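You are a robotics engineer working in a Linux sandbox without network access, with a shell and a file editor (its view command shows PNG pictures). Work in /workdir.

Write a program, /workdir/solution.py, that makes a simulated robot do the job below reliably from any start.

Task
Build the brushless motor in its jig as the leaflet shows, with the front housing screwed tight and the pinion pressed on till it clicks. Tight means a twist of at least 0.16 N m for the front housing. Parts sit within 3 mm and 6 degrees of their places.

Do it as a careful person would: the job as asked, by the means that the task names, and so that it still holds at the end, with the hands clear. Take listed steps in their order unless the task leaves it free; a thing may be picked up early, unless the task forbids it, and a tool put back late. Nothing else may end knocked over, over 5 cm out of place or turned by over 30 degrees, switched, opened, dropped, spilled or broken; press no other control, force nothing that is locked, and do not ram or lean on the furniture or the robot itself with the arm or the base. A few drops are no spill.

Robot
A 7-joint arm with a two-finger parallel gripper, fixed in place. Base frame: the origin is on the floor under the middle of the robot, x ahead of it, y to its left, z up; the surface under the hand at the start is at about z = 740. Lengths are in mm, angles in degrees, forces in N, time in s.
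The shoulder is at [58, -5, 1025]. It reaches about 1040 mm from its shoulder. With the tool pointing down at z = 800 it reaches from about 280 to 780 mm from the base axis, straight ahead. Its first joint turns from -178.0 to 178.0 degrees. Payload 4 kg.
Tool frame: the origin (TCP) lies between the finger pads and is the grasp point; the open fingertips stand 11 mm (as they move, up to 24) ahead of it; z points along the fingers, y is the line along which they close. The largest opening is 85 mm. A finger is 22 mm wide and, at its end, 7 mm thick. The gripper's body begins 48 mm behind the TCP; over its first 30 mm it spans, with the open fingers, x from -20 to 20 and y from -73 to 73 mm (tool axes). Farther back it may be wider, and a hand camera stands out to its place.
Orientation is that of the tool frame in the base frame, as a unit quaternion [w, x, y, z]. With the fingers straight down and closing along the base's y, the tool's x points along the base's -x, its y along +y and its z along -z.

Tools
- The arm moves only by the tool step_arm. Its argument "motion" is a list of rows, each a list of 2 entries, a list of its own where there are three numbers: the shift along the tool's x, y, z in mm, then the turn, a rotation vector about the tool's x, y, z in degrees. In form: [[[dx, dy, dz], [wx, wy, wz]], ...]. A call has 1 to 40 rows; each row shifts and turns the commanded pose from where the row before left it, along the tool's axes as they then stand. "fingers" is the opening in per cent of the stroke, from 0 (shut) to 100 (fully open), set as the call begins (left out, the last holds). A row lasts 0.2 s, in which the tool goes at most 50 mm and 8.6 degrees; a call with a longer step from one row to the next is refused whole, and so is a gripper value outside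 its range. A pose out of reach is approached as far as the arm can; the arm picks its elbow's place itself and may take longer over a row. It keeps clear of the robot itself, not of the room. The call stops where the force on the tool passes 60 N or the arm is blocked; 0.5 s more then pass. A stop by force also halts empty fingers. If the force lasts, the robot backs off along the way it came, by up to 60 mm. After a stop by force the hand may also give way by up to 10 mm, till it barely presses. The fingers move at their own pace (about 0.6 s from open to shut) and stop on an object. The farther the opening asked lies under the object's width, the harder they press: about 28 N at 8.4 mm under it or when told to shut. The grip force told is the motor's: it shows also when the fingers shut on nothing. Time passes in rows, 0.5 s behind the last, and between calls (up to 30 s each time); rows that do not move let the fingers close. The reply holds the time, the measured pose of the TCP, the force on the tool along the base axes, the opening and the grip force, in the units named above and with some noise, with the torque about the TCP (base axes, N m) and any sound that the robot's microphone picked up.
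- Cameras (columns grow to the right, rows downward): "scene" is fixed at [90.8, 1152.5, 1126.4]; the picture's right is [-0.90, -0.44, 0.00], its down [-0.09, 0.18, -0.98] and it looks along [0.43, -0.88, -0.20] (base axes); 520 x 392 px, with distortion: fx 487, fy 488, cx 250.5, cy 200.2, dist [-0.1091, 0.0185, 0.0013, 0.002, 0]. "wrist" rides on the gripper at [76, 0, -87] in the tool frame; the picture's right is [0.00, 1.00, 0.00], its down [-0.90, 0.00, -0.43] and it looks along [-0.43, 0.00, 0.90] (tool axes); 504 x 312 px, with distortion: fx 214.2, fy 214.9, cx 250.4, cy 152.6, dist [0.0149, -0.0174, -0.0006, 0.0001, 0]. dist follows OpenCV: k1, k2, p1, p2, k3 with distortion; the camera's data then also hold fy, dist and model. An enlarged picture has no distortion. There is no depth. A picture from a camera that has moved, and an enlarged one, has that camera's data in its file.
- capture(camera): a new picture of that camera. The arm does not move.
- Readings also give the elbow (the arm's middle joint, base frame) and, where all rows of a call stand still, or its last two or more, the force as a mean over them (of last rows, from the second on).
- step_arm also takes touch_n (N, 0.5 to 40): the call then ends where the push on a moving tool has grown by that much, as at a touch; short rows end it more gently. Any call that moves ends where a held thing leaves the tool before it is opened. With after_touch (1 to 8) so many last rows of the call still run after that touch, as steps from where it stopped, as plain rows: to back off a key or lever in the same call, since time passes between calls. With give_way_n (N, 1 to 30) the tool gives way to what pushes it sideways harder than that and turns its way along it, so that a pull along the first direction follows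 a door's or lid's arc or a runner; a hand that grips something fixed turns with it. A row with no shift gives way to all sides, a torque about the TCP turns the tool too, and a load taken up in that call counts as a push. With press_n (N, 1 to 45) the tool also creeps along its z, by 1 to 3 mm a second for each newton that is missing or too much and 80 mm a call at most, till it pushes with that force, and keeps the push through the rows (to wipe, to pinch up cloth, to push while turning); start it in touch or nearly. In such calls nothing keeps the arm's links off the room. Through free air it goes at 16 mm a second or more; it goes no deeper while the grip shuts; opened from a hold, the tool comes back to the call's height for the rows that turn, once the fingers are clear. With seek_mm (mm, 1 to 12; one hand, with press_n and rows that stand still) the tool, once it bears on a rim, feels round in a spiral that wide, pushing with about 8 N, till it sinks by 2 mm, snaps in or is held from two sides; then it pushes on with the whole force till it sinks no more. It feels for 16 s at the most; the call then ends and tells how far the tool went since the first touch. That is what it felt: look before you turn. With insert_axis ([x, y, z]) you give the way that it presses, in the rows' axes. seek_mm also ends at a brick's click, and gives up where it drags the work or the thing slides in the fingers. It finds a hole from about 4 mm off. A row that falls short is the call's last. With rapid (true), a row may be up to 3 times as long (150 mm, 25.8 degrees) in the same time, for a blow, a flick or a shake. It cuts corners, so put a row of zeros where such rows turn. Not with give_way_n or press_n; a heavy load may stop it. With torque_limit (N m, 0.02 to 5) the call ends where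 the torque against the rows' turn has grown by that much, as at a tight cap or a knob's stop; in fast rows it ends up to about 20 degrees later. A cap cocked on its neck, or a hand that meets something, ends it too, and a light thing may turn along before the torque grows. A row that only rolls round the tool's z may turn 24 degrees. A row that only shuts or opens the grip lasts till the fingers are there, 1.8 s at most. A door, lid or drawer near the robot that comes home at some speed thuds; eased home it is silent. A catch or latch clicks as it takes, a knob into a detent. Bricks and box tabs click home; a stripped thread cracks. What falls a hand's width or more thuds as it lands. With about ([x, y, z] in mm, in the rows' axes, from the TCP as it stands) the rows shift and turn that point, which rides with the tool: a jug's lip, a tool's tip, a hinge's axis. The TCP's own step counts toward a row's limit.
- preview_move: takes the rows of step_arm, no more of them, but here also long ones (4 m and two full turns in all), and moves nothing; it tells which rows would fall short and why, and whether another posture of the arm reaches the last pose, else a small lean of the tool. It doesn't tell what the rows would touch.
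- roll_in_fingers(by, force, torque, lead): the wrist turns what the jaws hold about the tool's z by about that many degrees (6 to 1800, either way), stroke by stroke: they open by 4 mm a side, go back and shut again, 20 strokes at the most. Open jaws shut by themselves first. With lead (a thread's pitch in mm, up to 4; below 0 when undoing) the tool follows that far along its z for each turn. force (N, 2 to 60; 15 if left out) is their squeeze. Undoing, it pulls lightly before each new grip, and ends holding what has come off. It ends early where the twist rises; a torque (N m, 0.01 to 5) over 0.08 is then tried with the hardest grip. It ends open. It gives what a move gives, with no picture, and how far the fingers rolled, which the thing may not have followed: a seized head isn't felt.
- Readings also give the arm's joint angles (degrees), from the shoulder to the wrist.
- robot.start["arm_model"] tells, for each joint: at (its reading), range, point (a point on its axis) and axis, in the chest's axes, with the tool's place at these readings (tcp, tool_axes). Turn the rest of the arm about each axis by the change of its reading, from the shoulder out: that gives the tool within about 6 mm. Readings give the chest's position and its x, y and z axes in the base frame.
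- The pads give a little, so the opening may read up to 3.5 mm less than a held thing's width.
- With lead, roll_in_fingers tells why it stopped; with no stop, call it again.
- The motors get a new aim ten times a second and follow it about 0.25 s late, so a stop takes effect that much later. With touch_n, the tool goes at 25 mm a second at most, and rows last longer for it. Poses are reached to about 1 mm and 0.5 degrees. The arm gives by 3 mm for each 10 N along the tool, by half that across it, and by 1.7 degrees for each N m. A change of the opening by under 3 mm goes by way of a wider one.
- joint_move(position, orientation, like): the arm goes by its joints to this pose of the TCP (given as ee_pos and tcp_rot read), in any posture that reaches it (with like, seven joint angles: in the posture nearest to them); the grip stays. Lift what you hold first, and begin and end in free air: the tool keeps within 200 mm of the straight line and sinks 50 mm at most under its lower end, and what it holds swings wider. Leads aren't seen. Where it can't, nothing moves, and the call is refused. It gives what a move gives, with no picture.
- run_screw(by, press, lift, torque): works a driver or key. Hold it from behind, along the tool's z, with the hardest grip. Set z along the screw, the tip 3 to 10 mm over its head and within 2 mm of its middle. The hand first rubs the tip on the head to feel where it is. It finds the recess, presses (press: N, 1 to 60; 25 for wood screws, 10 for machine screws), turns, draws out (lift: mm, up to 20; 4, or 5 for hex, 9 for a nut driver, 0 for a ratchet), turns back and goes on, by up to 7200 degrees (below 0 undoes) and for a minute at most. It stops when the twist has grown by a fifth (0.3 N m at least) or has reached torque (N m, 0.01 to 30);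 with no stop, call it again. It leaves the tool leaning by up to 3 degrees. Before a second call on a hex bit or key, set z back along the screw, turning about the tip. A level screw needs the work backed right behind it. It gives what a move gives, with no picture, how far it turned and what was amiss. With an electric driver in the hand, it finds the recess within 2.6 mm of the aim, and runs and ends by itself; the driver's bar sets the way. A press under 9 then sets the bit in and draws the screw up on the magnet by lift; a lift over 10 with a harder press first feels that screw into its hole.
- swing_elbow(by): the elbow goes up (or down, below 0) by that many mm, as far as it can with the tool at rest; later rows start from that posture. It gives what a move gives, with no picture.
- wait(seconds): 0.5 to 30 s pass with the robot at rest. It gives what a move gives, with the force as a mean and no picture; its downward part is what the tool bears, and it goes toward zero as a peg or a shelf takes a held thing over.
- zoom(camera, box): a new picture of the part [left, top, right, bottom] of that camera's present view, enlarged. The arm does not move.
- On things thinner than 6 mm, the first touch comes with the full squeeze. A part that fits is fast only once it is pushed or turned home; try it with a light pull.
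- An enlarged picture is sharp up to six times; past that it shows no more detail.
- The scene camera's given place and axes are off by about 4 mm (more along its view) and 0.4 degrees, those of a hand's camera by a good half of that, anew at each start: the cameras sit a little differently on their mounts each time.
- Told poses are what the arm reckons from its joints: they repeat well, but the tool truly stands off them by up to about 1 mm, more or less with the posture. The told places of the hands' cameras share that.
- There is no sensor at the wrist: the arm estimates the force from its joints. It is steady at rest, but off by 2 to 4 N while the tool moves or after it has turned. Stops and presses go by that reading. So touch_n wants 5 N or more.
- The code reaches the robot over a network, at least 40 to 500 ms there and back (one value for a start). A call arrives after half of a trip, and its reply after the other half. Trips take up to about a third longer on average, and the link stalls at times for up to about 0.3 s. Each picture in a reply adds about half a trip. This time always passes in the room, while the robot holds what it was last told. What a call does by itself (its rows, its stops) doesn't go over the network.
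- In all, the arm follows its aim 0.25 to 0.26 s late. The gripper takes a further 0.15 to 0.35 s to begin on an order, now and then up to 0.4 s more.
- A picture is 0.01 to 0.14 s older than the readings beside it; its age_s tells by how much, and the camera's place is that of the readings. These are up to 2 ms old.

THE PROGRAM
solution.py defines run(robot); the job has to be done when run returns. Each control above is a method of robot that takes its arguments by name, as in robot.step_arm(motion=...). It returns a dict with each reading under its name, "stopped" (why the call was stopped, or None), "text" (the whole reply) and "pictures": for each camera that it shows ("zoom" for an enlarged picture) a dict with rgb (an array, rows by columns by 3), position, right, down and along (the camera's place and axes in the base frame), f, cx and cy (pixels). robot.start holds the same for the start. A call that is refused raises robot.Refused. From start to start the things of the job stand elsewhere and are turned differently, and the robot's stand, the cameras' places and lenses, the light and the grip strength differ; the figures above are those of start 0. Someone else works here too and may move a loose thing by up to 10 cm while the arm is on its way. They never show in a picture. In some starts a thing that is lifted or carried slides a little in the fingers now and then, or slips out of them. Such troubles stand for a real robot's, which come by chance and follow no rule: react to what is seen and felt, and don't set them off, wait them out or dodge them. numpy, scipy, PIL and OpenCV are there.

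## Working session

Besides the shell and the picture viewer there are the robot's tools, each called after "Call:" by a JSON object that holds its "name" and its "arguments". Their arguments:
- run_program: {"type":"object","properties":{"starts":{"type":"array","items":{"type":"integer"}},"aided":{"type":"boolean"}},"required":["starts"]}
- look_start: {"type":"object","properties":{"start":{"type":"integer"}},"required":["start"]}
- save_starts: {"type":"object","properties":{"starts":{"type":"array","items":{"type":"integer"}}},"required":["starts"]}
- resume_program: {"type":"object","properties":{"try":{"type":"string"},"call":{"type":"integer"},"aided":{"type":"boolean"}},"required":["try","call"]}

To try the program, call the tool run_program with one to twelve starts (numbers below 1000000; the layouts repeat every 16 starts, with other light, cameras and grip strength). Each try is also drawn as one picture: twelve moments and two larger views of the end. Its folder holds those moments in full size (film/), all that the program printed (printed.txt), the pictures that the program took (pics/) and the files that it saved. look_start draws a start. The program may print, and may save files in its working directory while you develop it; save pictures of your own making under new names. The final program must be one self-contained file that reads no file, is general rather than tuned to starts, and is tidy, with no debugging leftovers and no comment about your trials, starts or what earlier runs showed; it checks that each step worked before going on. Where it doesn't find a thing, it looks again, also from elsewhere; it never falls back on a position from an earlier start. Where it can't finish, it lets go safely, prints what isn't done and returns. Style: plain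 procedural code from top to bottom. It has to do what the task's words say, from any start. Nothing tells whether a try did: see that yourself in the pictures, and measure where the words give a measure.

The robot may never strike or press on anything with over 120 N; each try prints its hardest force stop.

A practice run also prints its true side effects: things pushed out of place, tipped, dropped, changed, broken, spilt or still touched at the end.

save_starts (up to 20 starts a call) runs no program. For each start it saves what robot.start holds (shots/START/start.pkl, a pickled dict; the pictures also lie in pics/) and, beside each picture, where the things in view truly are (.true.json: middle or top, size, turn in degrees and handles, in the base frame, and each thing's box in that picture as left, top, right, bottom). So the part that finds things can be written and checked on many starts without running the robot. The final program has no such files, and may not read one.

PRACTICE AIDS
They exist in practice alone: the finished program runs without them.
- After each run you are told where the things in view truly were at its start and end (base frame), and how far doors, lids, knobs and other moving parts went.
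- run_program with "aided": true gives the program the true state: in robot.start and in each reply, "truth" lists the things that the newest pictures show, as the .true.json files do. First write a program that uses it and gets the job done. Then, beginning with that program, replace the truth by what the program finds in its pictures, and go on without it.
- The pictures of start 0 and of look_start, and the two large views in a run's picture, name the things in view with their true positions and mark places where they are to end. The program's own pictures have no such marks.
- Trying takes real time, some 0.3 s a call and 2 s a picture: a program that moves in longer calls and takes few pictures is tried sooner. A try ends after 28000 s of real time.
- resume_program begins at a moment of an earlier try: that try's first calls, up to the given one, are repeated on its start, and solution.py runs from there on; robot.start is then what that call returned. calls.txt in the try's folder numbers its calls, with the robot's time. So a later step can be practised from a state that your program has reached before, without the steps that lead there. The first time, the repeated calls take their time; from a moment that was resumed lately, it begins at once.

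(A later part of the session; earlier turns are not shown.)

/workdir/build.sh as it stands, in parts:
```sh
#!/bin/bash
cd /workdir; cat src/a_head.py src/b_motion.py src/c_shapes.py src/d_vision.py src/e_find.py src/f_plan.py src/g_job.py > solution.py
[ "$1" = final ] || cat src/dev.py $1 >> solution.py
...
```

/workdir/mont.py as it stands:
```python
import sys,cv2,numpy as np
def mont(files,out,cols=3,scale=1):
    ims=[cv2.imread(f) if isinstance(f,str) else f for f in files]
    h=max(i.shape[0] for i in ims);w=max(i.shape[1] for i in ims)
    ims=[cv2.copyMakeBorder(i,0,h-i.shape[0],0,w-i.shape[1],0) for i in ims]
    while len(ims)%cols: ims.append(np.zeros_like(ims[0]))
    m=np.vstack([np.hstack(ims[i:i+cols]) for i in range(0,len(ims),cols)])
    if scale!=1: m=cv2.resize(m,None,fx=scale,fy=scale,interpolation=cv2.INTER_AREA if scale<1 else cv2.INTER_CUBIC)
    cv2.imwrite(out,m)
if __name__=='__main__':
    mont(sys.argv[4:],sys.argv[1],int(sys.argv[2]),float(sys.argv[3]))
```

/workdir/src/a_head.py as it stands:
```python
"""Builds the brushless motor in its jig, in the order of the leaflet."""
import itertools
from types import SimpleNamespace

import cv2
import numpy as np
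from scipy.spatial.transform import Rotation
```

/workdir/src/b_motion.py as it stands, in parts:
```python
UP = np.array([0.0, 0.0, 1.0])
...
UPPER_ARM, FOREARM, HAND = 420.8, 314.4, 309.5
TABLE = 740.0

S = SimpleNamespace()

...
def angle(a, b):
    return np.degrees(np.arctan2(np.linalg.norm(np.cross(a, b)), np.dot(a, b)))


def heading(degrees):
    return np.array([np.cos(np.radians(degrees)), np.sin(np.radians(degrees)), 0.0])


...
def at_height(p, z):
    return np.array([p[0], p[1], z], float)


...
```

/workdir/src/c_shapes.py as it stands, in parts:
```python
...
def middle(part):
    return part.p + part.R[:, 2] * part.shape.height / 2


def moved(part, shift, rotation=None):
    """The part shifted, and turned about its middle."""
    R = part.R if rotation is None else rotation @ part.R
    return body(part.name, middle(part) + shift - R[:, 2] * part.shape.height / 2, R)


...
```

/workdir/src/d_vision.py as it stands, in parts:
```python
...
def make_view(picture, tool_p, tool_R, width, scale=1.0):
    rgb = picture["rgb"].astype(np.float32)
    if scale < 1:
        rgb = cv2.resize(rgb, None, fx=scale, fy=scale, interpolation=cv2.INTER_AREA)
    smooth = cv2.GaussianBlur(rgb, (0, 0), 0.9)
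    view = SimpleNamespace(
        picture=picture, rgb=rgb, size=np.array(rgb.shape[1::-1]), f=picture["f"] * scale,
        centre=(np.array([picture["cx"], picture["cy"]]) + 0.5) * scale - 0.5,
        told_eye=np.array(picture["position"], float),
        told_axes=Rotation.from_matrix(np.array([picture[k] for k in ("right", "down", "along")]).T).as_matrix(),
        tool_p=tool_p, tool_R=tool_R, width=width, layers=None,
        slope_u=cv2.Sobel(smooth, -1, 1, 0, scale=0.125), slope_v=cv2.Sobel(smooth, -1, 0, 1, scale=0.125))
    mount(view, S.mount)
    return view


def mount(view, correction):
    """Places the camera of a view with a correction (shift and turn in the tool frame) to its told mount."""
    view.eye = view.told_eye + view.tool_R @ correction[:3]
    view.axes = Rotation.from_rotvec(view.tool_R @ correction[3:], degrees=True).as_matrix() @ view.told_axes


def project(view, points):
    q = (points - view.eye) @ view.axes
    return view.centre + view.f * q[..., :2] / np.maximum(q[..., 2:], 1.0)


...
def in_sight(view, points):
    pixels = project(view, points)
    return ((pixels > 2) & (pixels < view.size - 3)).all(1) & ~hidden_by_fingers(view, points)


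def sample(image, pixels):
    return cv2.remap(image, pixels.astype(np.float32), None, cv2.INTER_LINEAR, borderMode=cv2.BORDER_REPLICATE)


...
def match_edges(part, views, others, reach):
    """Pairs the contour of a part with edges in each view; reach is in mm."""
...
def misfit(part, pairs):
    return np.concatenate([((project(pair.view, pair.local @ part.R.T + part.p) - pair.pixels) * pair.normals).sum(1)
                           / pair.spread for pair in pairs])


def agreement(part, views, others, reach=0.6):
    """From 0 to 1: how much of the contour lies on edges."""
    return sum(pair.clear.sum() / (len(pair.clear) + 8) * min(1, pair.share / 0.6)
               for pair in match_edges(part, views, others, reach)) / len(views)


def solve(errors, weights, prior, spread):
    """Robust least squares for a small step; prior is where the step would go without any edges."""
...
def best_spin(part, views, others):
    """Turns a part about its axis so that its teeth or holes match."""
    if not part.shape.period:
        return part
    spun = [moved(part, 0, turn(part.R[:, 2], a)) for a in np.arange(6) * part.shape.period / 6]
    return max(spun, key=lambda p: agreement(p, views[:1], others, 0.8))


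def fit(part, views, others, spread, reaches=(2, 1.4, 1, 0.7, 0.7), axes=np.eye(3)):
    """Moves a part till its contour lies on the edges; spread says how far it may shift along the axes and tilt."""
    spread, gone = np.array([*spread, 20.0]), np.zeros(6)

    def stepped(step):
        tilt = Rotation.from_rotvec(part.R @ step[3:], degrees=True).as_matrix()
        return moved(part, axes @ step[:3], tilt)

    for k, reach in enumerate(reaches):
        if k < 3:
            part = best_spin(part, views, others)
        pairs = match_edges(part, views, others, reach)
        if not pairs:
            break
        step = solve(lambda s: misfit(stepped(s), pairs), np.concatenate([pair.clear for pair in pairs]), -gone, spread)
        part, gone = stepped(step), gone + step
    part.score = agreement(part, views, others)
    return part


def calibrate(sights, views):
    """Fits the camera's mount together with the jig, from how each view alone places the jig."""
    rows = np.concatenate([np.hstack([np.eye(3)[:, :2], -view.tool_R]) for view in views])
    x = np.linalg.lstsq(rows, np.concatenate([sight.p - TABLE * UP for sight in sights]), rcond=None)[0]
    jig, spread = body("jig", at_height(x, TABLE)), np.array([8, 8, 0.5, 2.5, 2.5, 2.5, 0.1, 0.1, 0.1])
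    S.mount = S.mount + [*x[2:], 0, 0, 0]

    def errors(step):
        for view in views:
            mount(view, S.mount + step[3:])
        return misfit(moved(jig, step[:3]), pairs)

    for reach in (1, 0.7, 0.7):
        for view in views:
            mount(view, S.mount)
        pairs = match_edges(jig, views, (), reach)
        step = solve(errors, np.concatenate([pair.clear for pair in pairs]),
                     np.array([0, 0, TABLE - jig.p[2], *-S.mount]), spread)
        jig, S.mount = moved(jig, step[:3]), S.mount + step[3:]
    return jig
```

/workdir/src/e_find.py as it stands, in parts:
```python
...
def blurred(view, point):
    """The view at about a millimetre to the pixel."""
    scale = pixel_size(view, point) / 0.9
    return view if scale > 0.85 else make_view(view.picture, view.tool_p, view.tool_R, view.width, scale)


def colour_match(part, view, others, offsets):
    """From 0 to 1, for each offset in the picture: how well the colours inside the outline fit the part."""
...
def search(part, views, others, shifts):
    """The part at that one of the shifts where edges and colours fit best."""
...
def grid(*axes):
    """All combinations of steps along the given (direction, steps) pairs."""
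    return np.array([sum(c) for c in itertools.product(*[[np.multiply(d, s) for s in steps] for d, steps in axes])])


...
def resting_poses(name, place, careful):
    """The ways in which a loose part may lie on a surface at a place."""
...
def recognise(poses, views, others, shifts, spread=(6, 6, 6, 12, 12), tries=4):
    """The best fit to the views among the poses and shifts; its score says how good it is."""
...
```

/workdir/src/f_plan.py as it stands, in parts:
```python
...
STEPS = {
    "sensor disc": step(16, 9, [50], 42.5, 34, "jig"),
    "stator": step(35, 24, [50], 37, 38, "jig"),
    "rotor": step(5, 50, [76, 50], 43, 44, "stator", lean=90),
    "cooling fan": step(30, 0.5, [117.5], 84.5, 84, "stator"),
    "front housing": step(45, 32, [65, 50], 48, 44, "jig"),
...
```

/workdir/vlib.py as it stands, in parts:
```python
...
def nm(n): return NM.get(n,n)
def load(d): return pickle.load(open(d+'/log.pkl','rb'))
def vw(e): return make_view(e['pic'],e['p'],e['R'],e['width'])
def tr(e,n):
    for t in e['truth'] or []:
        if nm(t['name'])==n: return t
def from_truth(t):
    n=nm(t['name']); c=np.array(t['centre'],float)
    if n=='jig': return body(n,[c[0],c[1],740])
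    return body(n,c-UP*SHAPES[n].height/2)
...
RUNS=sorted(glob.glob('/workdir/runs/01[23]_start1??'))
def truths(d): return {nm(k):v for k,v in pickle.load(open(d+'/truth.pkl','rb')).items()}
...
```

View /workdir/pics/a.png

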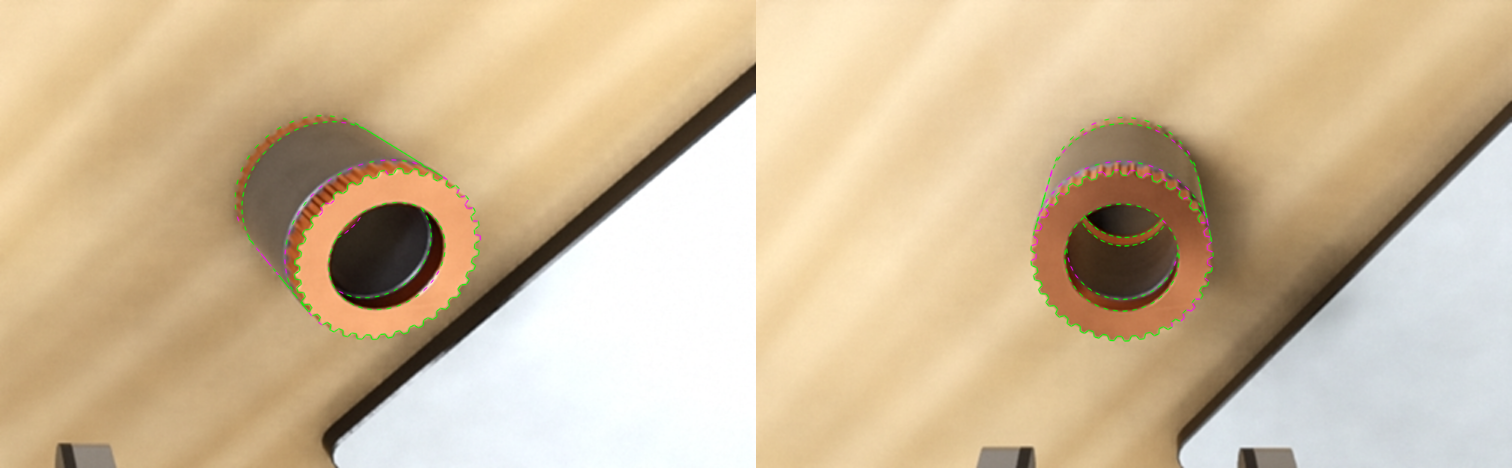

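```bash
cd /workdir && cat > /tmp/t12.py <<'EOF'
exec(open('/workdir/vlib.py').read())
def stats(e,n):
    S.mount=e.get('mount',np.zeros(6)); v=vw(e); t=tr(e,n)
    if not t or t['tilt']>3: return
    p=fit(from_truth(t),[v],(),(3,3,1,.1,.1),(3,2,1.4,1,.7))
    pts=np.array([p.p+44*UP+14*heading(a) for a in range(0,360,15)])
    ok=in_sight(v,pts)
    if ok.sum()<10: return
    hsv=cv2.cvtColor(v.rgb/255,cv2.COLOR_RGB2HSV)
    c=sample(hsv,project(v,pts[ok])[None])[0]; c[:,0]=(c[:,0]+30)%360-30
    # table
    h=hsv.reshape(-1,3); w=h[(h[:,0]>20)&(h[:,0]<55)&(h[:,1]>0.15)]
    return 'fit %.2f col %.2f top h %.0f s %.2f v %.2f warm %.0f | table h %.0f s %.2f v %.2f warm %.0f/%.0f'%(p.score,colour_match(p,blurred(v,middle(p)),(),np.zeros((1,2)))[0],*np.median(c,0),np.median(c[:,0]+24*c[:,1]),*np.median(w,0),np.median(w[:,0]+24*w[:,1]),np.percentile(w[:,0]+24*w[:,1],5))
L=load('runs/014_start1')
for i in [5,6,18,19,20,21,22,32,33,34]: print(i,stats(L[i],'stator'))
for d in RUNS:
    L=load(d); T=truths(d)
    for e in L:
        if nm(e['tag'])=='stator':
            e['truth']=[T['stator']]; print(d[-3:],stats(e,'stator'))
EOF
OMP_NUM_THREADS=1 python /tmp/t12.py
```

```text
5 fit 0.57 col 0.06 top h 22 s 0.00 v 1.00 warm 22 | table h 37 s 0.29 v 0.96 warm 45/42
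6 fit 0.54 col 0.09 top h 58 s 0.11 v 1.00 warm 59 | table h 40 s 0.28 v 1.00 warm 47/43
18 fit 0.68 col 0.91 top h 25 s 0.51 v 0.96 warm 37 | table h 36 s 0.36 v 0.82 warm 44/37
19 fit 0.60 col 0.90 top h 22 s 0.60 v 0.71 warm 36 | table h 37 s 0.32 v 0.89 warm 44/37
20 fit 0.57 col 0.03 top h 30 s 0.00 v 1.00 warm 30 | table h 38 s 0.28 v 1.00 warm 46/42
21 fit 0.47 col 0.36 top h 40 s 0.29 v 1.00 warm 47 | table h 37 s 0.29 v 0.97 warm 45/42
22 None
32 fit 0.58 col 0.89 top h 22 s 0.65 v 0.59 warm 37 | table h 36 s 0.35 v 0.83 warm 44/38
33 fit 0.58 col 0.80 top h 23 s 0.53 v 0.85 warm 36 | table h 37 s 0.29 v 0.94 warm 44/40
34 fit 0.74 col 0.93 top h 22 s 0.58 v 0.72 warm 36 | table h 35 s 0.33 v 0.82 warm 43/35
100 fit 0.63 col 0.76 top h 21 s 0.74 v 0.46 warm 39 | table h 35 s 0.51 v 0.60 warm 47/38
100 fit 0.75 col 0.72 top h 22 s 0.72 v 0.58 warm 39 | table h 35 s 0.49 v 0.71 warm 47/37
101 fit 0.69 col 0.96 top h 22 s 0.70 v 0.58 warm 38 | table h 33 s 0.49 v 0.67 warm 44/32
101 fit 0.75 col 0.84 top h 23 s 0.66 v 0.80 warm 39 | table h 23 s 0.62 v 0.74 warm 39/31
102 fit 0.23 col 0.72 top h 23 s 0.56 v 0.69 warm 37 | table h 34 s 0.33 v 0.70 warm 42/36
102 fit 0.18 col 0.55 top h 21 s 0.71 v 0.43 warm 38 | table h 32 s 0.44 v 0.51 warm 43/36
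103 fit 0.65 col 0.86 top h 26 s 0.53 v 0.93 warm 38 | table h 33 s 0.46 v 0.78 warm 44/38
103 fit 0.28 col 0.67 top h 22 s 0.74 v 0.57 warm 39 | table h 32 s 0.50 v 0.65 warm 44/39
104 fit 0.61 col 0.67 top h 23 s 0.56 v 0.75 warm 37 | table h 34 s 0.38 v 0.72 warm 43/38
104 fit 0.23 col 0.71 top h 23 s 0.61 v 0.70 warm 37 | table h 34 s 0.42 v 0.69 warm 44/37
105 fit 0.65 col 0.57 top h 26 s 0.52 v 0.83 warm 39 | table h 39 s 0.35 v 0.74 warm 47/41
105 fit 0.73 col 0.71 top h 24 s 0.59 v 0.66 warm 39 | table h 38 s 0.39 v 0.65 warm 47/39
106 fit 0.62 col 0.67 top h 27 s 0.49 v 0.99 warm 39 | table h 33 s 0.40 v 0.85 warm 43/39
106 fit 0.68 col 0.88 top h 20 s 0.71 v 0.47 warm 37 | table h 33 s 0.45 v 0.65 warm 43/37
107 fit 0.61 col 0.91 top h 22 s 0.64 v 0.64 warm 37 | table h 36 s 0.39 v 0.71 warm 45/38
107 fit 0.77 col 0.71 top h 27 s 0.51 v 0.90 warm 39 | table h 35 s 0.43 v 0.62 warm 46/38
108 fit 0.62 col 0.76 top h 24 s 0.59 v 0.63 warm 38 | table h 36 s 0.39 v 0.59 warm 46/38
108 fit 0.72 col 0.69 top h 26 s 0.55 v 0.76 warm 39 | table h 36 s 0.43 v 0.54 warm 46/38
109 fit 0.60 col 0.87 top h 21 s 0.71 v 0.53 warm 38 | table h 34 s 0.45 v 0.72 warm 44/40
109 fit 0.73 col 0.75 top h 23 s 0.65 v 0.68 warm 39 | table h 33 s 0.49 v 0.61 warm 44/38
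110 fit 0.63 col 0.64 top h 26 s 0.53 v 0.81 warm 38 | table h 36 s 0.37 v 0.69 warm 45/39
110 fit 0.72 col 0.82 top h 25 s 0.58 v 0.77 warm 39 | table h 36 s 0.41 v 0.69 warm 46/38
111 fit 0.24 col 0.61 top h 21 s 0.56 v 0.51 warm 34 | table h 37 s 0.27 v 0.62 warm 44/36
111 fit 0.29 col 0.75 top h 23 s 0.50 v 0.72 warm 35 | table h 36 s 0.31 v 0.62 warm 44/34
112 fit 0.23 col 0.82 top h 23 s 0.57 v 0.77 warm 37 | table h 32 s 0.39 v 0.73 warm 42/36
112 fit 0.32 col 0.81 top h 24 s 0.58 v 0.78 warm 38 | table h 31 s 0.44 v 0.63 warm 42/36
113 fit 0.49 col 0.59 top h 29 s 0.41 v 0.99 warm 39 | table h 36 s 0.35 v 0.84 warm 44/39
113 fit 0.23 col 0.66 top h 22 s 0.69 v 0.51 warm 38 | table h 35 s 0.41 v 0.62 warm 45/38
114 fit 0.22 col 0.81 top h 23 s 0.54 v 0.40 warm 38 | table h 36 s 0.43 v 0.71 warm 47/40
114 fit 0.39 col 0.49 top h 16 s 0.81 v 0.30 warm 35 | table h 37 s 0.41 v 0.69 warm 47/39
115 fit 0.60 col 0.67 top h 27 s 0.45 v 0.96 warm 37 | table h 35 s 0.37 v 0.79 warm 44/38
115 fit 0.21 col 0.69 top h 22 s 0.68 v 0.52 warm 38 | table h 34 s 0.42 v 0.64 warm 44/38
```

```bash
cd /workdir && cat > /tmp/t13.py <<'EOF'
exec(open('/workdir/vlib.py').read())
L=load('runs/014_start1')
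for pair in ((18,19),(32,33)):
    es=[L[i] for i in pair]; S.mount=es[0]['mount']; print(S.mount.round(2)); views=[vw(e) for e in es]; t=tr(es[0],'stator')
    foot=at_height([457.7,333.5],740)
    steps = np.arange(-15, 16, 1.5)
    shifts = grid(([1, 0, 0], steps), ([0, 1, 0], steps), (UP, [-8, -4, 0, 4, 9]))
    poses=resting_poses('stator', foot + 8 * UP, True)
    rough = [blurred(view, middle(poses[0])) for view in views]
    ranked = sorted((search(pose, rough, (), shifts) for pose in poses), key=lambda part: -part.score)
    for p in ranked[:4]:
        a=fit(p, rough, (), (6,6,6,12,12), (3.5, 2.5, 1.8)); b=fit(a,views,(),(6,6,6,12,12))
        print([( (middle(x)-t['centre']).round(1).tolist(), round(angle(x.R[:,2],UP),1), round(x.score,2)) for x in (p,a,b)], [round(agreement(b,[v],()),2) for v in views])
    b=fit(from_truth(t),views,(),(6,6,6,12,12)); print('from truth',(middle(b)-t['centre']).round(1),round(angle(b.R[:,2],UP),1),b.score, [round(agreement(b,[v],()),2) for v in views])
    for v in views:
        b=fit(from_truth(t),[v],(),(6,6,.01,.01,.01)); print('  single',(middle(b)-t['centre']).round(2),b.score, v.eye.round(1), v.picture.get('age_s'))
EOF
OMP_NUM_THREADS=1 python /tmp/t13.py; grep -n "" runs/014_start1/calls.txt | sed -n 60,68p | cut -c1-250
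```

```text
[ 2.54 -0.6  -3.47 -0.06 -0.   -0.01]
[([0.2, -0.5, 0.0], np.float64(0.0), np.float64(0.67)), ([0.4, -0.3, -0.6], np.float64(1.2), np.float64(0.62)), ([0.7, -0.2, -1.0], np.float64(1.1), np.float64(0.44))] [np.float64(0.44), np.float64(0.43)]
[([0.2, -0.5, 0.0], np.float64(180.0), np.float64(0.66)), ([0.3, -0.3, -0.6], np.float64(178.7), np.float64(0.63)), ([0.6, -0.2, -1.0], np.float64(178.9), np.float64(0.44))] [np.float64(0.43), np.float64(0.45)]
[([-1.3, 5.5, 4.1], np.float64(17.0), np.float64(0.42)), ([0.5, 1.3, -0.2], np.float64(4.7), np.float64(0.56)), ([0.5, 0.5, -0.7], np.float64(3.5), np.float64(0.4))] [np.float64(0.46), np.float64(0.33)]
[([3.2, -5.0, 4.1], np.float64(17.0), np.float64(0.38)), ([4.3, -5.5, -0.4], np.float64(17.5), np.float64(0.48)), ([4.5, -5.3, 0.0], np.float64(18.2), np.float64(0.26))] [np.float64(0.2), np.float64(0.31)]
from truth [ 0.4  0.  -0.5] 0.4 0.4294875767517602 [np.float64(0.28), np.float64(0.58)]
  single [ 0.81 -0.7  -0.  ] 0.667911013101684 [348.4 330.7 960.1] 0.135
  single [ 0.29  0.22 -0.  ] 0.5851945564783076 [413.4 385.9 960.5] 0.133
[ 2.54 -0.6  -3.47 -0.06 -0.   -0.01]
[([0.2, 1.0, 0.0], np.float64(0.0), np.float64(0.49)), ([0.6, 0.5, 0.4], np.float64(0.9), np.float64(0.56)), ([0.6, 0.5, 0.5], np.float64(0.5), np.float64(0.53))] [np.float64(0.55), np.float64(0.51)]
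[([0.2, 1.0, 0.0], np.float64(180.0), np.float64(0.49)), ([0.6, 0.5, 0.3], np.float64(179.0), np.float64(0.57)), ([0.6, 0.5, 0.6], np.float64(179.5), np.float64(0.53))] [np.float64(0.55), np.float64(0.51)]
[([6.2, -0.5, 4.1], np.float64(17.0), np.float64(0.42)), ([3.0, 0.1, 0.7], np.float64(7.9), np.float64(0.53)), ([1.6, 0.1, 0.4], np.float64(4.0), np.float64(0.41))] [np.float64(0.42), np.float64(0.4)]
[([-4.3, 4.0, 4.1], np.float64(17.0), np.float64(0.36)), ([-4.3, 4.8, 3.2], np.float64(20.1), np.float64(0.43)), ([-4.3, 5.1, 2.5], np.float64(20.5), np.float64(0.27))] [np.float64(0.19), np.float64(0.35)]
from truth [0.6 0.5 0.4] 0.6 0.5219364896040499 [np.float64(0.55), np.float64(0.5)]
  single [ 0.69  0.6  -0.  ] 0.5614416308214263 [434.5 228.8 959.7] 0.123
  single [ 0.16  0.74 -0.  ] 0.5686885615029245 [498.5 283.3 960. ] 0.132
60:60 98.4 s joint_move
61:61 98.6 s zoom
62:62 100.5 s joint_move
63:63 102.0 s joint_move
64:64 102.2 s zoom
65:65 104.1 s joint_move
66:66 104.3 s zoom
67:67 111.3 s joint_move
68:68 116.7 s joint_move
```

```bash
cd /workdir && cat > /tmp/t14.py <<'EOF'
exec(open('/workdir/vlib.py').read())
for d,idx in (('runs/014_start0',range(44,52)),('runs/014_start1',range(58,70))):
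    L=load(d)
    for i in idx:
        e=L[i]; print(i,e['n'],[(t['name'][:8],t['centre'],t['yaw']) for t in e['truth'] if nm(t['name']) in('jig','front housing')])
EOF
python /tmp/t14.py; grep -n "roll_in\|torque_limit" runs/014_start?/dev.txt | cut -c1-500; grep -l "roll" runs/00*/printed.txt; grep -h -i "roll\|twist" runs/006_start1/printed.txt runs/005_start1/printed.txt runs/011_start1/printed.txt | cut -c1-260 | tail -40
```

```text
44 207 [('front ho', [695.0, 120.0, 817.0], -76.0), ('motor ji', [695.0, 120.0, 765.0], -90.0)]
45 209 [('front ho', [695.0, 120.0, 817.0], -76.0), ('motor ji', [695.0, 120.0, 765.0], -90.0)]
46 218 [('front ho', [695.0, 120.0, 812.0], -70.0), ('motor ji', [695.0, 120.0, 765.0], -90.0)]
47 220 [('front ho', [695.0, 120.0, 812.0], -70.0), ('motor ji', [695.0, 120.0, 765.0], -90.0)]
48 229 [('front ho', [695.0, 120.0, 812.0], -70.0), ('motor ji', [695.0, 120.0, 765.0], -90.0)]
49 233 [('front ho', [695.0, 120.0, 812.0], -76.0), ('motor ji', [695.0, 120.0, 765.0], -90.0)]
50 239 [('front ho', [695.0, 120.0, 812.0], -76.0), ('motor ji', [695.0, 120.0, 765.0], -90.0)]
51 241 [('front ho', [695.0, 120.0, 812.0], -76.0), ('motor ji', [695.0, 120.0, 765.0], -90.0)]
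58 258 [('front ho', [595.0, 170.0, 817.0], 13.0), ('motor ji', [595.0, 170.0, 765.0], -90.0)]
59 260 [('front ho', [595.0, 170.0, 817.0], 13.0), ('motor ji', [595.0, 170.0, 765.0], -90.0)]
60 269 [('front ho', [595.0, 170.0, 812.0], 13.0), ('motor ji', [595.0, 170.0, 765.0], -90.0)]
61 271 [('front ho', [595.0, 170.0, 812.0], 13.0), ('motor ji', [595.0, 170.0, 765.0], -90.0)]
62 274 [('front ho', [595.0, 170.0, 812.0], 13.0), ('motor ji', [595.0, 170.0, 765.0], -90.0)]
63 281 [('front ho', [595.0, 170.0, 812.0], 13.0), ('motor ji', [595.0, 170.0, 765.0], -90.0)]
64 290 [('front ho', [593.0, 168.0, 812.0], 10.0), ('motor ji', [593.0, 168.0, 765.0], -93.0)]
65 292 [('front ho', [593.0, 168.0, 812.0], 10.0), ('motor ji', [593.0, 168.0, 765.0], -93.0)]
66 300 [('front ho', [593.0, 168.0, 812.0], 10.0), ('motor ji', [593.0, 168.0, 765.0], -93.0)]
67 302 [('front ho', [593.0, 168.0, 812.0], 10.0), ('motor ji', [593.0, 168.0, 765.0], -93.0)]
68 305 [('front ho', [593.0, 168.0, 812.0], 10.0), ('motor ji', [593.0, 168.0, 765.0], -93.0)]
69 308 [('front ho', [593.0, 168.0, 812.0], 10.0), ('motor ji', [593.0, 168.0, 765.0], -93.0)]
runs/014_start0/dev.txt:156: 321.4    #214 roll_in_fingers {'by': 1200, 'lead': 1.5, 'torque': 0.22, 'force': 20} [695.0, 120.3, 840.1] F [6.2, 3.0, -0.9] Mz 0.18 w 67.2 0.0 q [24, 59, 35, 55, -31, 73, -164] fingers rolled: 900.0 strokes: 6
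runs/014_start0/dev.txt:157: 386.2    #215 roll_in_fingers {'by': 1200, 'lead': 1.5, 'torque': 0.22, 'force': 20} [695.4, 120.5, 838.5] F [2.8, 1.7, -0.2] Mz 0.13 w 66.8 0.1 q [19, 57, 21, 55, -19, 71, -103] fingers rolled: 143.0 strokes: 3 stopped: the twist at the wrist rose to the torque asked for
runs/014_start0/dev.txt:166: 437.6    #231 step_arm {'torque_limit': 0.6} [695.0, 120.1, 838.8] F [-0.2, 1.2, 0.4] Mz -0.13 w 44.8 27.8 q [12, 57, 3, 54, -3, 70, -12] stopped in row 8: the torque grew by the amount asked; the commanded pose is now the measured one
runs/014_start1/dev.txt:172: 391.7    #265 roll_in_fingers {'by': 1200, 'lead': 1.5, 'torque': 0.22, 'force': 20} [594.9, 169.6, 840.3] F [-1.6, 3.7, 0.7] Mz 0.1 w 67.3 0.0 q [39, 49, 40, 80, -34, 63, -165] fingers rolled: 820.0 strokes: 6
runs/014_start1/dev.txt:173: 454.6    #266 roll_in_fingers {'by': 1200, 'lead': 1.5, 'torque': 0.22, 'force': 20} [595.1, 169.8, 839.6] F [1.6, -0.6, 0.9] Mz 0.14 w 67.3 0.0 q [17, 45, 0, 79, 1, 56, -22] fingers rolled: 244.0 strokes: 4 stopped: the twist at the wrist rose to the torque asked for
runs/014_start1/dev.txt:193: 544.5    #297 roll_in_fingers {'by': 1200, 'lead': 1.5, 'torque': 0.22, 'force': 20} [594.2, 168.3, 838.0] F [0.4, -0.8, 0.9] Mz -0.1 w 66.7 0.0 q [17, 45, -1, 78, 1, 57, 0] fingers rolled: 0.0 strokes: 2 stopped: the twist at the wrist rose to the torque asked for
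runs/009_start1/printed.txt
```

```bash
cd /workdir && wc -l runs/0{02,03,05,06,07,08,09,10,11}_start1/printed.txt; cut -c1-250 runs/011_start1/printed.txt | head -70; grep -n -i "roll" runs/009_start1/printed.txt | cut -c1-400
```

```text
   25 runs/002_start1/printed.txt
   27 runs/003_start1/printed.txt
   58 runs/005_start1/printed.txt
   56 runs/006_start1/printed.txt
   62 runs/007_start1/printed.txt
   44 runs/008_start1/printed.txt
   66 runs/009_start1/printed.txt
   39 runs/010_start1/printed.txt
   36 runs/011_start1/printed.txt
  413 total
jm 275.7 [595.1, 170.5, 900.0] [0.001, 0.988, 0.151, 0.002] F [-0.4, -1.0, 1.8] M [0.19, 0.01, -0.02] w 62.1 0.0 [17, 41, -1, 74, 1, 65, -1]  []
 275.7 [595.1, 170.5, 900.0] [0.001, 0.988, 0.151, 0.002] F [-0.4, -1.0, 1.8] M [0.19, 0.01, -0.02] w 62.1 0.0 [17, 41, -1, 74, 1, 65, -1]  []
free Mz [-0.02, -0.03, -0.06, -0.08] -0.057 yaw 17.4 9.0 [784.0, 840.0] 62.1 None
free+ Mz [-0.09, -0.09, -0.06, -0.06] -0.07 yaw 5.8 9.0 [784.0, 840.0] 62.1 None
free+ Mz [-0.07, -0.05, 0.01, -0.02] -0.02 yaw -6.1 9.0 [784.0, 840.0] 62.1 None
free- Mz [-0.32, -0.17, -0.22, -0.21] -0.2 yaw 6.0 9.0 [784.0, 840.0] 62.1 None
free- Mz [-0.07, -0.09, -0.08, -0.11] -0.093 yaw 17.5 9.0 [784.0, 840.0] 62.1 None
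grip Mz [-0.02, 0.01, 0.06, 0.07] 0.047 yaw 17.6 9.0 [784.0, 840.0] 44.4 None
undo Mz [-0.18, -0.19, -0.16] -0.175 yaw 21.3 11.0 [784.0, 840.0] 44.4 None
undo Mz [-0.31, -0.26, -0.23] -0.245 yaw 25.3 15.0 [784.0, 840.0] 44.4 None
undo Mz [-0.23, -0.22, -0.22] -0.22 yaw 29.3 19.0 [784.0, 840.0] 44.4 None
undo Mz [-0.18, -0.14, -0.13] -0.135 yaw 33.2 23.0 [784.0, 840.0] 44.4 None
undo Mz [-0.07, -0.03, -0.01, 0.0] -0.013 yaw 49.8 40.0 [784.0, 840.0] 44.4 None
do Mz [0.04, 0.01, 0.03] 0.02 yaw 46.9 37.0 [784.0, 840.0] 44.4 None
do Mz [0.04, 0.01, -0.02] -0.005 yaw 43.9 34.0 [784.0, 840.0] 44.4 None
do Mz [0.11, 0.12, 0.12] 0.12 yaw 41.0 31.0 [784.0, 840.0] 44.4 None
do Mz [0.09, 0.06, 0.03] 0.045 yaw 37.7 27.0 [784.0, 840.0] 44.4 None
do Mz [0.04, 0.01, 0.04] 0.025 yaw 34.9 25.0 [784.0, 840.0] 44.4 None
do Mz [0.28, 0.27, 0.26] 0.265 yaw 32.2 22.0 [784.0, 840.0] 44.4 None
do Mz [0.16, 0.12, 0.11] 0.115 yaw 29.0 19.0 [784.0, 840.0] 44.4 None
do Mz [0.12, 0.14, 0.13] 0.135 yaw 26.1 16.0 [784.0, 840.0] 44.4 None
do Mz [0.09, 0.07, 0.09] 0.08 yaw 23.2 13.0 [784.0, 840.0] 44.4 None
do Mz [0.17, 0.16, 0.18] 0.17 yaw 20.3 10.0 [784.0, 840.0] 44.4 None
do Mz [0.45, 0.47, 0.51] 0.49 yaw 17.5 9.0 [784.0, 840.0] 44.4 None
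do Mz [0.3, 0.28, 0.33] 0.305 yaw 14.4 9.0 [784.0, 840.0] 44.7 None
do Mz [0.29, 0.25, 0.23] 0.24 yaw 11.4 9.0 [784.0, 840.0] 44.7 None
do Mz [0.29, 0.31, 0.31] 0.31 yaw 8.3 9.0 [784.0, 840.0] 44.7 None
do Mz [0.21, 0.21, 0.21] 0.21 yaw 5.0 9.0 [784.0, 840.0] 44.7 None
do Mz [0.22, 0.19, 0.17] 0.18 yaw 1.8 9.0 [784.0, 840.0] 44.4 None
do Mz [0.16, 0.11, 0.12] 0.115 yaw -1.0 9.0 [784.0, 840.0] 44.4 None
do Mz [0.31, 0.35, 0.33] 0.34 yaw -3.4 9.0 [784.0, 840.0] 44.4 None
do Mz [0.32, 0.34, 0.3] 0.32 yaw -6.7 9.0 [784.0, 840.0] 44.7 None
do Mz [0.25, 0.22, 0.19] 0.205 yaw -9.8 9.0 [784.0, 840.0] 44.7 None
do Mz [0.21, 0.19, 0.19] 0.19 yaw -12.7 9.0 [784.0, 840.0] 44.7 None
do Mz [0.2, 0.16, 0.15] 0.155 yaw -15.9 9.0 [784.0, 840.0] 44.7 None
 380.9 [594.9, 170.1, 840.9] [0.0, 0.99, -0.138, 0.002] F [1.6, -1.3, -1.4] M [0.31, 0.14, 0.15] w 44.7 29.4 [22, 45, 7, 78, -6, 57, -29]  ['mean force: [1.59, -1.45, -1.51]']
59:roll 215.4 [595.2, 170.4, 842.4] [0.009, -0.063, 0.998, -0.003] F [-2.6, 4.9, 0.8] M [-0.53, -0.04, -0.21] w 66.7 0.0 [39, 49, 41, 80, -33, 62, -166]  ['mean force: [-2.31, 4.52, 1.05]', 'fingers rolled: 820.0', 'strokes: 6']
61:roll 254.8 [594.4, 170.4, 842.0] [0.006, 0.998, -0.061, 0.007] F [1.6, -2.1, -2.1] M [0.26, 0.22, -0.05] w 66.1 0.1 [18, 45, 0, 79, 1, 56, -25] the twist at the wrist rose to the torque asked for ['mean force: [1.29, -1.65, -1.76]', 'fingers rolled: 245.0', 'strokes: 4', 'stopped: the twist at the wrist rose to the torque asked for']
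63:roll 268.2 [594.3, 170.3, 842.1] [0.004, 0.998, -0.063, 0.006] F [-0.8, -1.5, -1.0] M [0.21, -0.17, -0.02] w 66.7 0.1 [18, 45, 0, 79, 0, 56, -25] the twist at the wrist rose to the torque asked for ['mean force: [-0.72, -1.75, -0.28]', 'fingers rolled: 0.0', 'strokes: 2', 'stopped: the twist at the wrist rose to the torque asked for']
```

```bash
cd /workdir && grep -v "candidates\|zoom" runs/014_start1/dev.txt | cut -c1-330 | awk '$1>560' | grep -v "lower_to\|find_again" | head -50
```

```text
 561.7 look_at_build front housing -> <front housing [592.9, 168.3, 813.5] tilt 0.5 s 0.62 err[-0.1, 0.3, 1.5] t0>  
 561.7 plan_grasp <front housing [592.9, 168.3, 813.5] tilt 0.5 s 0.62 err[-0.1, 0.3, 1.5] t0> -> <grip lean 0 slant 0 roll 16 open 61 cost 1 direct True>  
 561.7    #303 step_arm {'fingers': 71.76470588235294} [503.7, 141.8, 900.0] F [0.9, -1.4, -0.2] Mz 0.12 w 60.9 0.0 q [17, 30, -2, 96, 1, 55, -1]
 568.1    #307 step_arm {'touch_n': 7} [593.1, 168.0, 839.1] F [1.0, 0.5, -0.3] Mz 0.14 w 60.9 0.0 q [17, 45, -1, 78, 0, 57, 15]
 576.7    #314 step_arm {'fingers': 0.0} [592.9, 167.5, 839.4] F [1.8, -0.4, -0.7] Mz 0.08 w 44.7 28.4 q [16, 45, -1, 79, 0, 56, 15]
 579.1    #315 step_arm {} [594.7, 169.3, 879.0] F [0.3, 0.2, 0.2] Mz -0.06 w 4.9 26.1 q [16, 42, -1, 77, 0, 60, 15] stopped in row 7: the held thing left the tool; the commanded pose is now the measured one
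 581.2 pick RAISED Again('the front housing slipped out of the fingers')
 581.2    #316 step_arm {} [595.2, 170.4, 914.6] F [1.9, 0.4, 3.2] Mz -0.14 w 0.0 22.1 q [16, 39, -2, 75, 0, 64, 15] stopped in row 3: the held thing left the tool; the commanded pose is now the measured one
 582.5 inspect RAISED Again('the hand was stopped on its way')
 586.5 inspect front housing -> <front housing [591.9, 168.5, 812.8] tilt 0.0 s 0.63 err[-0.1, -0.5, 0.8] t0> (7.9s) 
 586.5 plan_grasp <front housing [591.9, 168.5, 812.8] tilt 0.0 s 0.63 err[-0.1, -0.5, 0.8] t0> -> <grip lean 0 slant 0 roll -0 open 61 cost 1 direct True>  
 586.5    #321 step_arm {'fingers': 71.76470588235294} [504.7, 141.3, 978.7] F [-0.3, -0.8, 0.3] Mz 0.09 w 60.9 0.1 q [17, 25, -1, 88, 0, 68, 0]
 604.3    #329 step_arm {'touch_n': 7} [592.0, 167.8, 838.6] F [0.6, 1.0, 0.6] Mz 0.13 w 60.9 0.0 q [17, 45, 0, 79, 0, 56, 0]
 613.0    #336 step_arm {'fingers': 0.0} [591.9, 168.3, 839.1] F [1.1, -2.6, 1.1] Mz 0.11 w 44.4 28.5 q [17, 45, 0, 79, 0, 57, 0]
 615.2    #337 step_arm {} [593.9, 172.2, 882.2] F [0.6, 1.9, 0.7] Mz -0.03 w 0.0 22.7 q [18, 42, 0, 77, 0, 61, 0] stopped in row 8: the held thing left the tool; the commanded pose is now the measured one
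 617.5 pick RAISED Again('the front housing slipped out of the fingers')
 621.4 inspect front housing -> <front housing [589.1, 169.3, 812.6] tilt 0.0 s 0.60 err[0.1, 0.3, 0.6] t0> (6.8s) 
 621.4 plan_grasp <front housing [589.1, 169.3, 812.6] tilt 0.0 s 0.60 err[0.1, 0.3, 0.6] t0> -> <grip lean 0 slant 0 roll 0 open 61 cost 1 direct True>  
 621.4    #342 step_arm {'fingers': 71.76470588235294} [503.8, 143.0, 978.4] F [0.2, 0.7, 0.2] Mz -0.02 w 60.9 0.1 q [17, 25, -1, 88, 1, 68, 0]
 638.6    #350 step_arm {'touch_n': 7} [588.4, 169.6, 838.3] F [-0.6, 0.7, 1.2] Mz -0.1 w 60.9 0.1 q [17, 45, -1, 80, 1, 56, 0]
 647.1    #357 step_arm {'fingers': 0.0} [588.8, 168.9, 838.9] F [-1.5, 0.2, -0.3] Mz -0.01 w 44.1 28.7 q [17, 45, -1, 80, 1, 56, 0]
 653.1 pick  -> None  held <front housing [-0.2, 0.0, 26.3] tilt 179.8 s 0.00> world <front housing [587.2, 168.7, 887.9] tilt 0.4 s 0.00 err[0.2, -0.3, 0.9] t0>
 655.3 insert RAISED Again('the hand was stopped on its way')
 655.3    #360 joint_move {'position': [580.7100208398222, 259.2739003912641, 947.2]} [586.0, 262.1, 970.2] F [-1.1, -0.3, -2.8] Mz 0.02 w 0.0 23.3 q [26, 41, -1, 61, 0, 77, -1] stopped: the held thing left the tool; the commanded pose is now the measured one
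 657.4 set_down RAISED Again('the front housing slipped out of the fingers')
 659.2 inspect RAISED Again('the hand was stopped on its way')
 660.2 inspect RAISED Again('the hand was stopped on its way')
 660.2    #363 step_arm {} [579.2, 258.2, 886.6] F [-2.3, -0.9, 5.5] Mz -0.16 w 0.0 23.1 q [26, 44, -1, 72, 1, 64, 0] stops so far: 1, the hardest at 71 N stopped in row 1: the force on the tool passed its limit at 71 N (the readings are from after the stop); the commanded pose is now the measured one
 661.4 inspect RAISED Again('the hand was stopped on its way')
 661.4    #364 step_arm {} [579.3, 258.6, 886.3] F [-7.9, -5.3, 28.1] Mz -0.02 w 0.0 23.5 q [26, 44, -1, 71, 1, 64, 0] stops so far: 1, the hardest at 71 N
 662.4 inspect RAISED Again('the hand was stopped on its way')
 662.4    #365 step_arm {} [579.7, 258.5, 886.0] F [-11.8, -7.3, 50.5] Mz -0.04 w 0.0 23.0 q [26, 44, -1, 71, 1, 64, 0] stops so far: 1, the hardest at 71 N
 663.5 inspect RAISED Again('the hand was stopped on its way')
 663.5    #366 joint_move {'position': [534.7771375479318, 236.15096238672126, 943.0]} [534.9, 235.7, 942.9] F [-1.0, 0.9, 0.5] Mz -0.05 w 0.0 23.4 q [25, 34, -2, 78, 1, 67, 0] stops so far: 1, the hardest at 71 N
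 665.9    #367 joint_move {'position': [489.8542750958636, 213.80192477344252, 1000.0]} [489.4, 213.7, 1000.0] F [-0.3, 1.1, 1.9] Mz -0.06 w 0.0 23.3 q [25, 25, -2, 82, 1, 72, -1] stops so far: 1, the hardest at 71 N
 667.2 mount [ 2.54 -0.6  -3.47 -0.06 -0.   -0.01]
```

```bash
cd /workdir && python - <<'EOF'
import re
p='src/d_vision.py'; s=open(p).read()
old=s[s.index("def fit(part"):s.index("def calibrate")]
new='''def fit(part, views, others, spread, reaches=(2, 1.4, 1, 0.7, 0.7), axes=np.eye(3)):
    """Moves a part till its contour lies on the edges; spread says how far it may shift along the axes and tilt.

    Where there are several views, each may slip sideways by its slack, as the arm's poses are not quite true.
    """
    views, eyes = [copy.copy(view) for view in views], [view.eye for view in views]
    slack = np.repeat([view.slack if len(views) > 1 else 0.01 for view in views], 2)
    spread = np.array([*spread, 20.0, *slack])
    gone = np.zeros(len(spread))

    def stepped(step):
        for view, eye, slip in zip(views, eyes, (gone + step)[6:].reshape(-1, 2)):
            view.eye = eye + view.axes[:, :2] @ slip
        return moved(part, axes @ step[:3], Rotation.from_rotvec(part.R @ step[3:6], degrees=True).as_matrix())

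    for k, reach in enumerate(reaches):
        if k < 3:
            part = best_spin(part, views, others)
        pairs = match_edges(part, views, others, reach)
        if not pairs:
            break
        step = solve(lambda s: misfit(stepped(s), pairs), np.concatenate([pair.clear for pair in pairs]), -gone, spread)
        part, gone = stepped(step), gone + step
    part.score = agreement(part, views, others)
    return part


'''
s=s.replace(old,new).replace("width=width, layers=None,","width=width, layers=None, slack=SLACK,")
open(p,'w').write(s)
p='src/a_head.py'; s=open(p).read()
s=s.replace("import itertools","import copy\nimport itertools").replace("TABLE = 740.0\n","TABLE = 740.0\nSLACK = 0.3\n")
open(p,'w').write(s)
EOF
cat /tmp/t5.py
```

```text
exec(open('/workdir/vlib.py').read())
k=int(sys.argv[1]); rng=np.random.default_rng(k)
st=np.arange(-14,15,1.4); sh=grid(([1,0,0],st),([0,1,0],st),(UP,[-3,1,5,9,13,18]))
for d in RUNS[k::2]:
    L=load(d); T=truths(d); out=[]; t=time.time(); S.mount=np.zeros(6)
    V=[vw(e) for e in L if nm(e['tag'])=='jig']; j=recognise(resting_poses('jig',T['jig']['centre'],True),V,(),sh)
    e=j.p-at_height(T['jig']['centre'],740); S.mount[:3]=-V[0].tool_R.T@e
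    for n in SHAPES:
        V=[vw(e) for e in L if nm(e['tag'])==n]; c=np.array(T[n]['centre'])
        p=recognise(resting_poses(n,c+rng.uniform(-8,8,3),True),V,(),sh); e=middle(p)-c; e[2]*=n!='jig'
        tl=angle(p.R[:,2],UP); tl=min(tl,180-tl) if n in('stator','heat sink') else tl
        out.append('%s %.2f %.1f %.0f/%d'%(n.split()[-1][:4],p.score,np.linalg.norm(e),tl,T[n]['tilt']))
    print(d[-3:],' | '.join(out),'%.0fs'%(time.time()-t),flush=True)
```

```bash
cd /workdir && cat > /tmp/t15.py <<'EOF'
exec(open('/workdir/vlib.py').read())
st=np.arange(-14,15,1.4); sh=grid(([1,0,0],st),([0,1,0],st),(UP,[-3,1,5,9,13,18]))
ZT={'sensor disc':7.85,'stator':22,'rotor':36.65,'cooling fan':4.5,'front housing':28,'heat sink':13,'pinion':8}
res={}
for d in RUNS[int(sys.argv[1])::2]:
    L=load(d); T=truths(d); S.mount=np.zeros(6)
    V=[vw(e) for e in L if nm(e['tag'])=='jig']; j=recognise(resting_poses('jig',T['jig']['centre'],True),V,(),sh)
    e=j.p-at_height(T['jig']['centre'],740); S.mount[:3]=-V[0].tool_R.T@e
    for n in STEPS:
        if T[n]['tilt']>1: continue
        V=[vw(e) for e in L if nm(e['tag'])==n]; c=np.array(T[n]['centre'])
        p0=fit(from_truth(T[n]),[blurred(v,c) for v in V],(),(6,6,6,12,12),(3.5,2.5,1.8))
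        for sl in (0.01,0.15,0.3,0.6):
            for v in V: v.slack=sl
            p=fit(p0,V,(),(6,6,6,12,12)); res.setdefault((n,sl),[]).append([*(middle(p)-c),angle(p.R[:,2],UP),p.score])
for k,v in res.items():
    v=np.array(v); print(k,'mean z %.2f'%v[:,2].mean(),'sd',v[:,:3].std(0).round(2),'tilt %.1f'%v[:,3].mean(),'score %.2f min %.2f'%(v[:,4].mean(),v[:,4].min()))
EOF
OMP_NUM_THREADS=1 python /tmp/t15.py 0 > /tmp/o0 & OMP_NUM_THREADS=1 python /tmp/t15.py 1 > /tmp/o1; wait; paste /tmp/o0 /tmp/o1 | cut -c1-200; OMP_NUM_THREADS=1 python /tmp/t13.py | cut -c1-200
```

```text
[ 2.54 -0.6  -3.47 -0.06 -0.   -0.01]Traceback (most recent call last):
  File "/tmp/t15.py", line 7, in <module>
    V=[vw(e) for e in L if nm(e['tag'])=='jig']; j=recognise(resting_poses('jig',T['jig']['centre'],True),V,(),sh)
       ~~^^^
  File "<string>", line 10, in vw
  File "d_vision.py", line 13, in make_view
    for sl in (0.01,0.15,0.3,0.6):
    
NameError: name 'SLACK' is not defined
Traceback (most recent call last):
  File "/tmp/t15.py", line 7, in <module>
    V=[vw(e) for e in L if nm(e['tag'])=='jig']; j=recognise(resting_poses('jig',T['jig']['centre'],True),V,(),sh)
       ~~^^^
  File "<string>", line 10, in vw
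  File "d_vision.py", line 13, in make_view
    for sl in (0.01,0.15,0.3,0.6):
    
NameError: name 'SLACK' is not defined
Traceback (most recent call last):
  File "/tmp/t13.py", line 4, in <module>
    es=[L[i] for i in pair]; S.mount=es[0]['mount']; print(S.mount.round(2)); views=[vw(e) for e in es]; t=tr(es[0],'stator')
                                                                                     ~~^^^
  File "<string>", line 10, in vw
  File "d_vision.py", line 13, in make_view
    print([( (middle(x)-t['centre']).round(1).tolist(), round(angle(x.R[:,2],UP),1), round(x.score,2)) for x in (p,a,b)], [round(agreement(b,[v],()),2) for v in views])
                                                                  ^^^^^
NameError: name 'SLACK' is not defined
```

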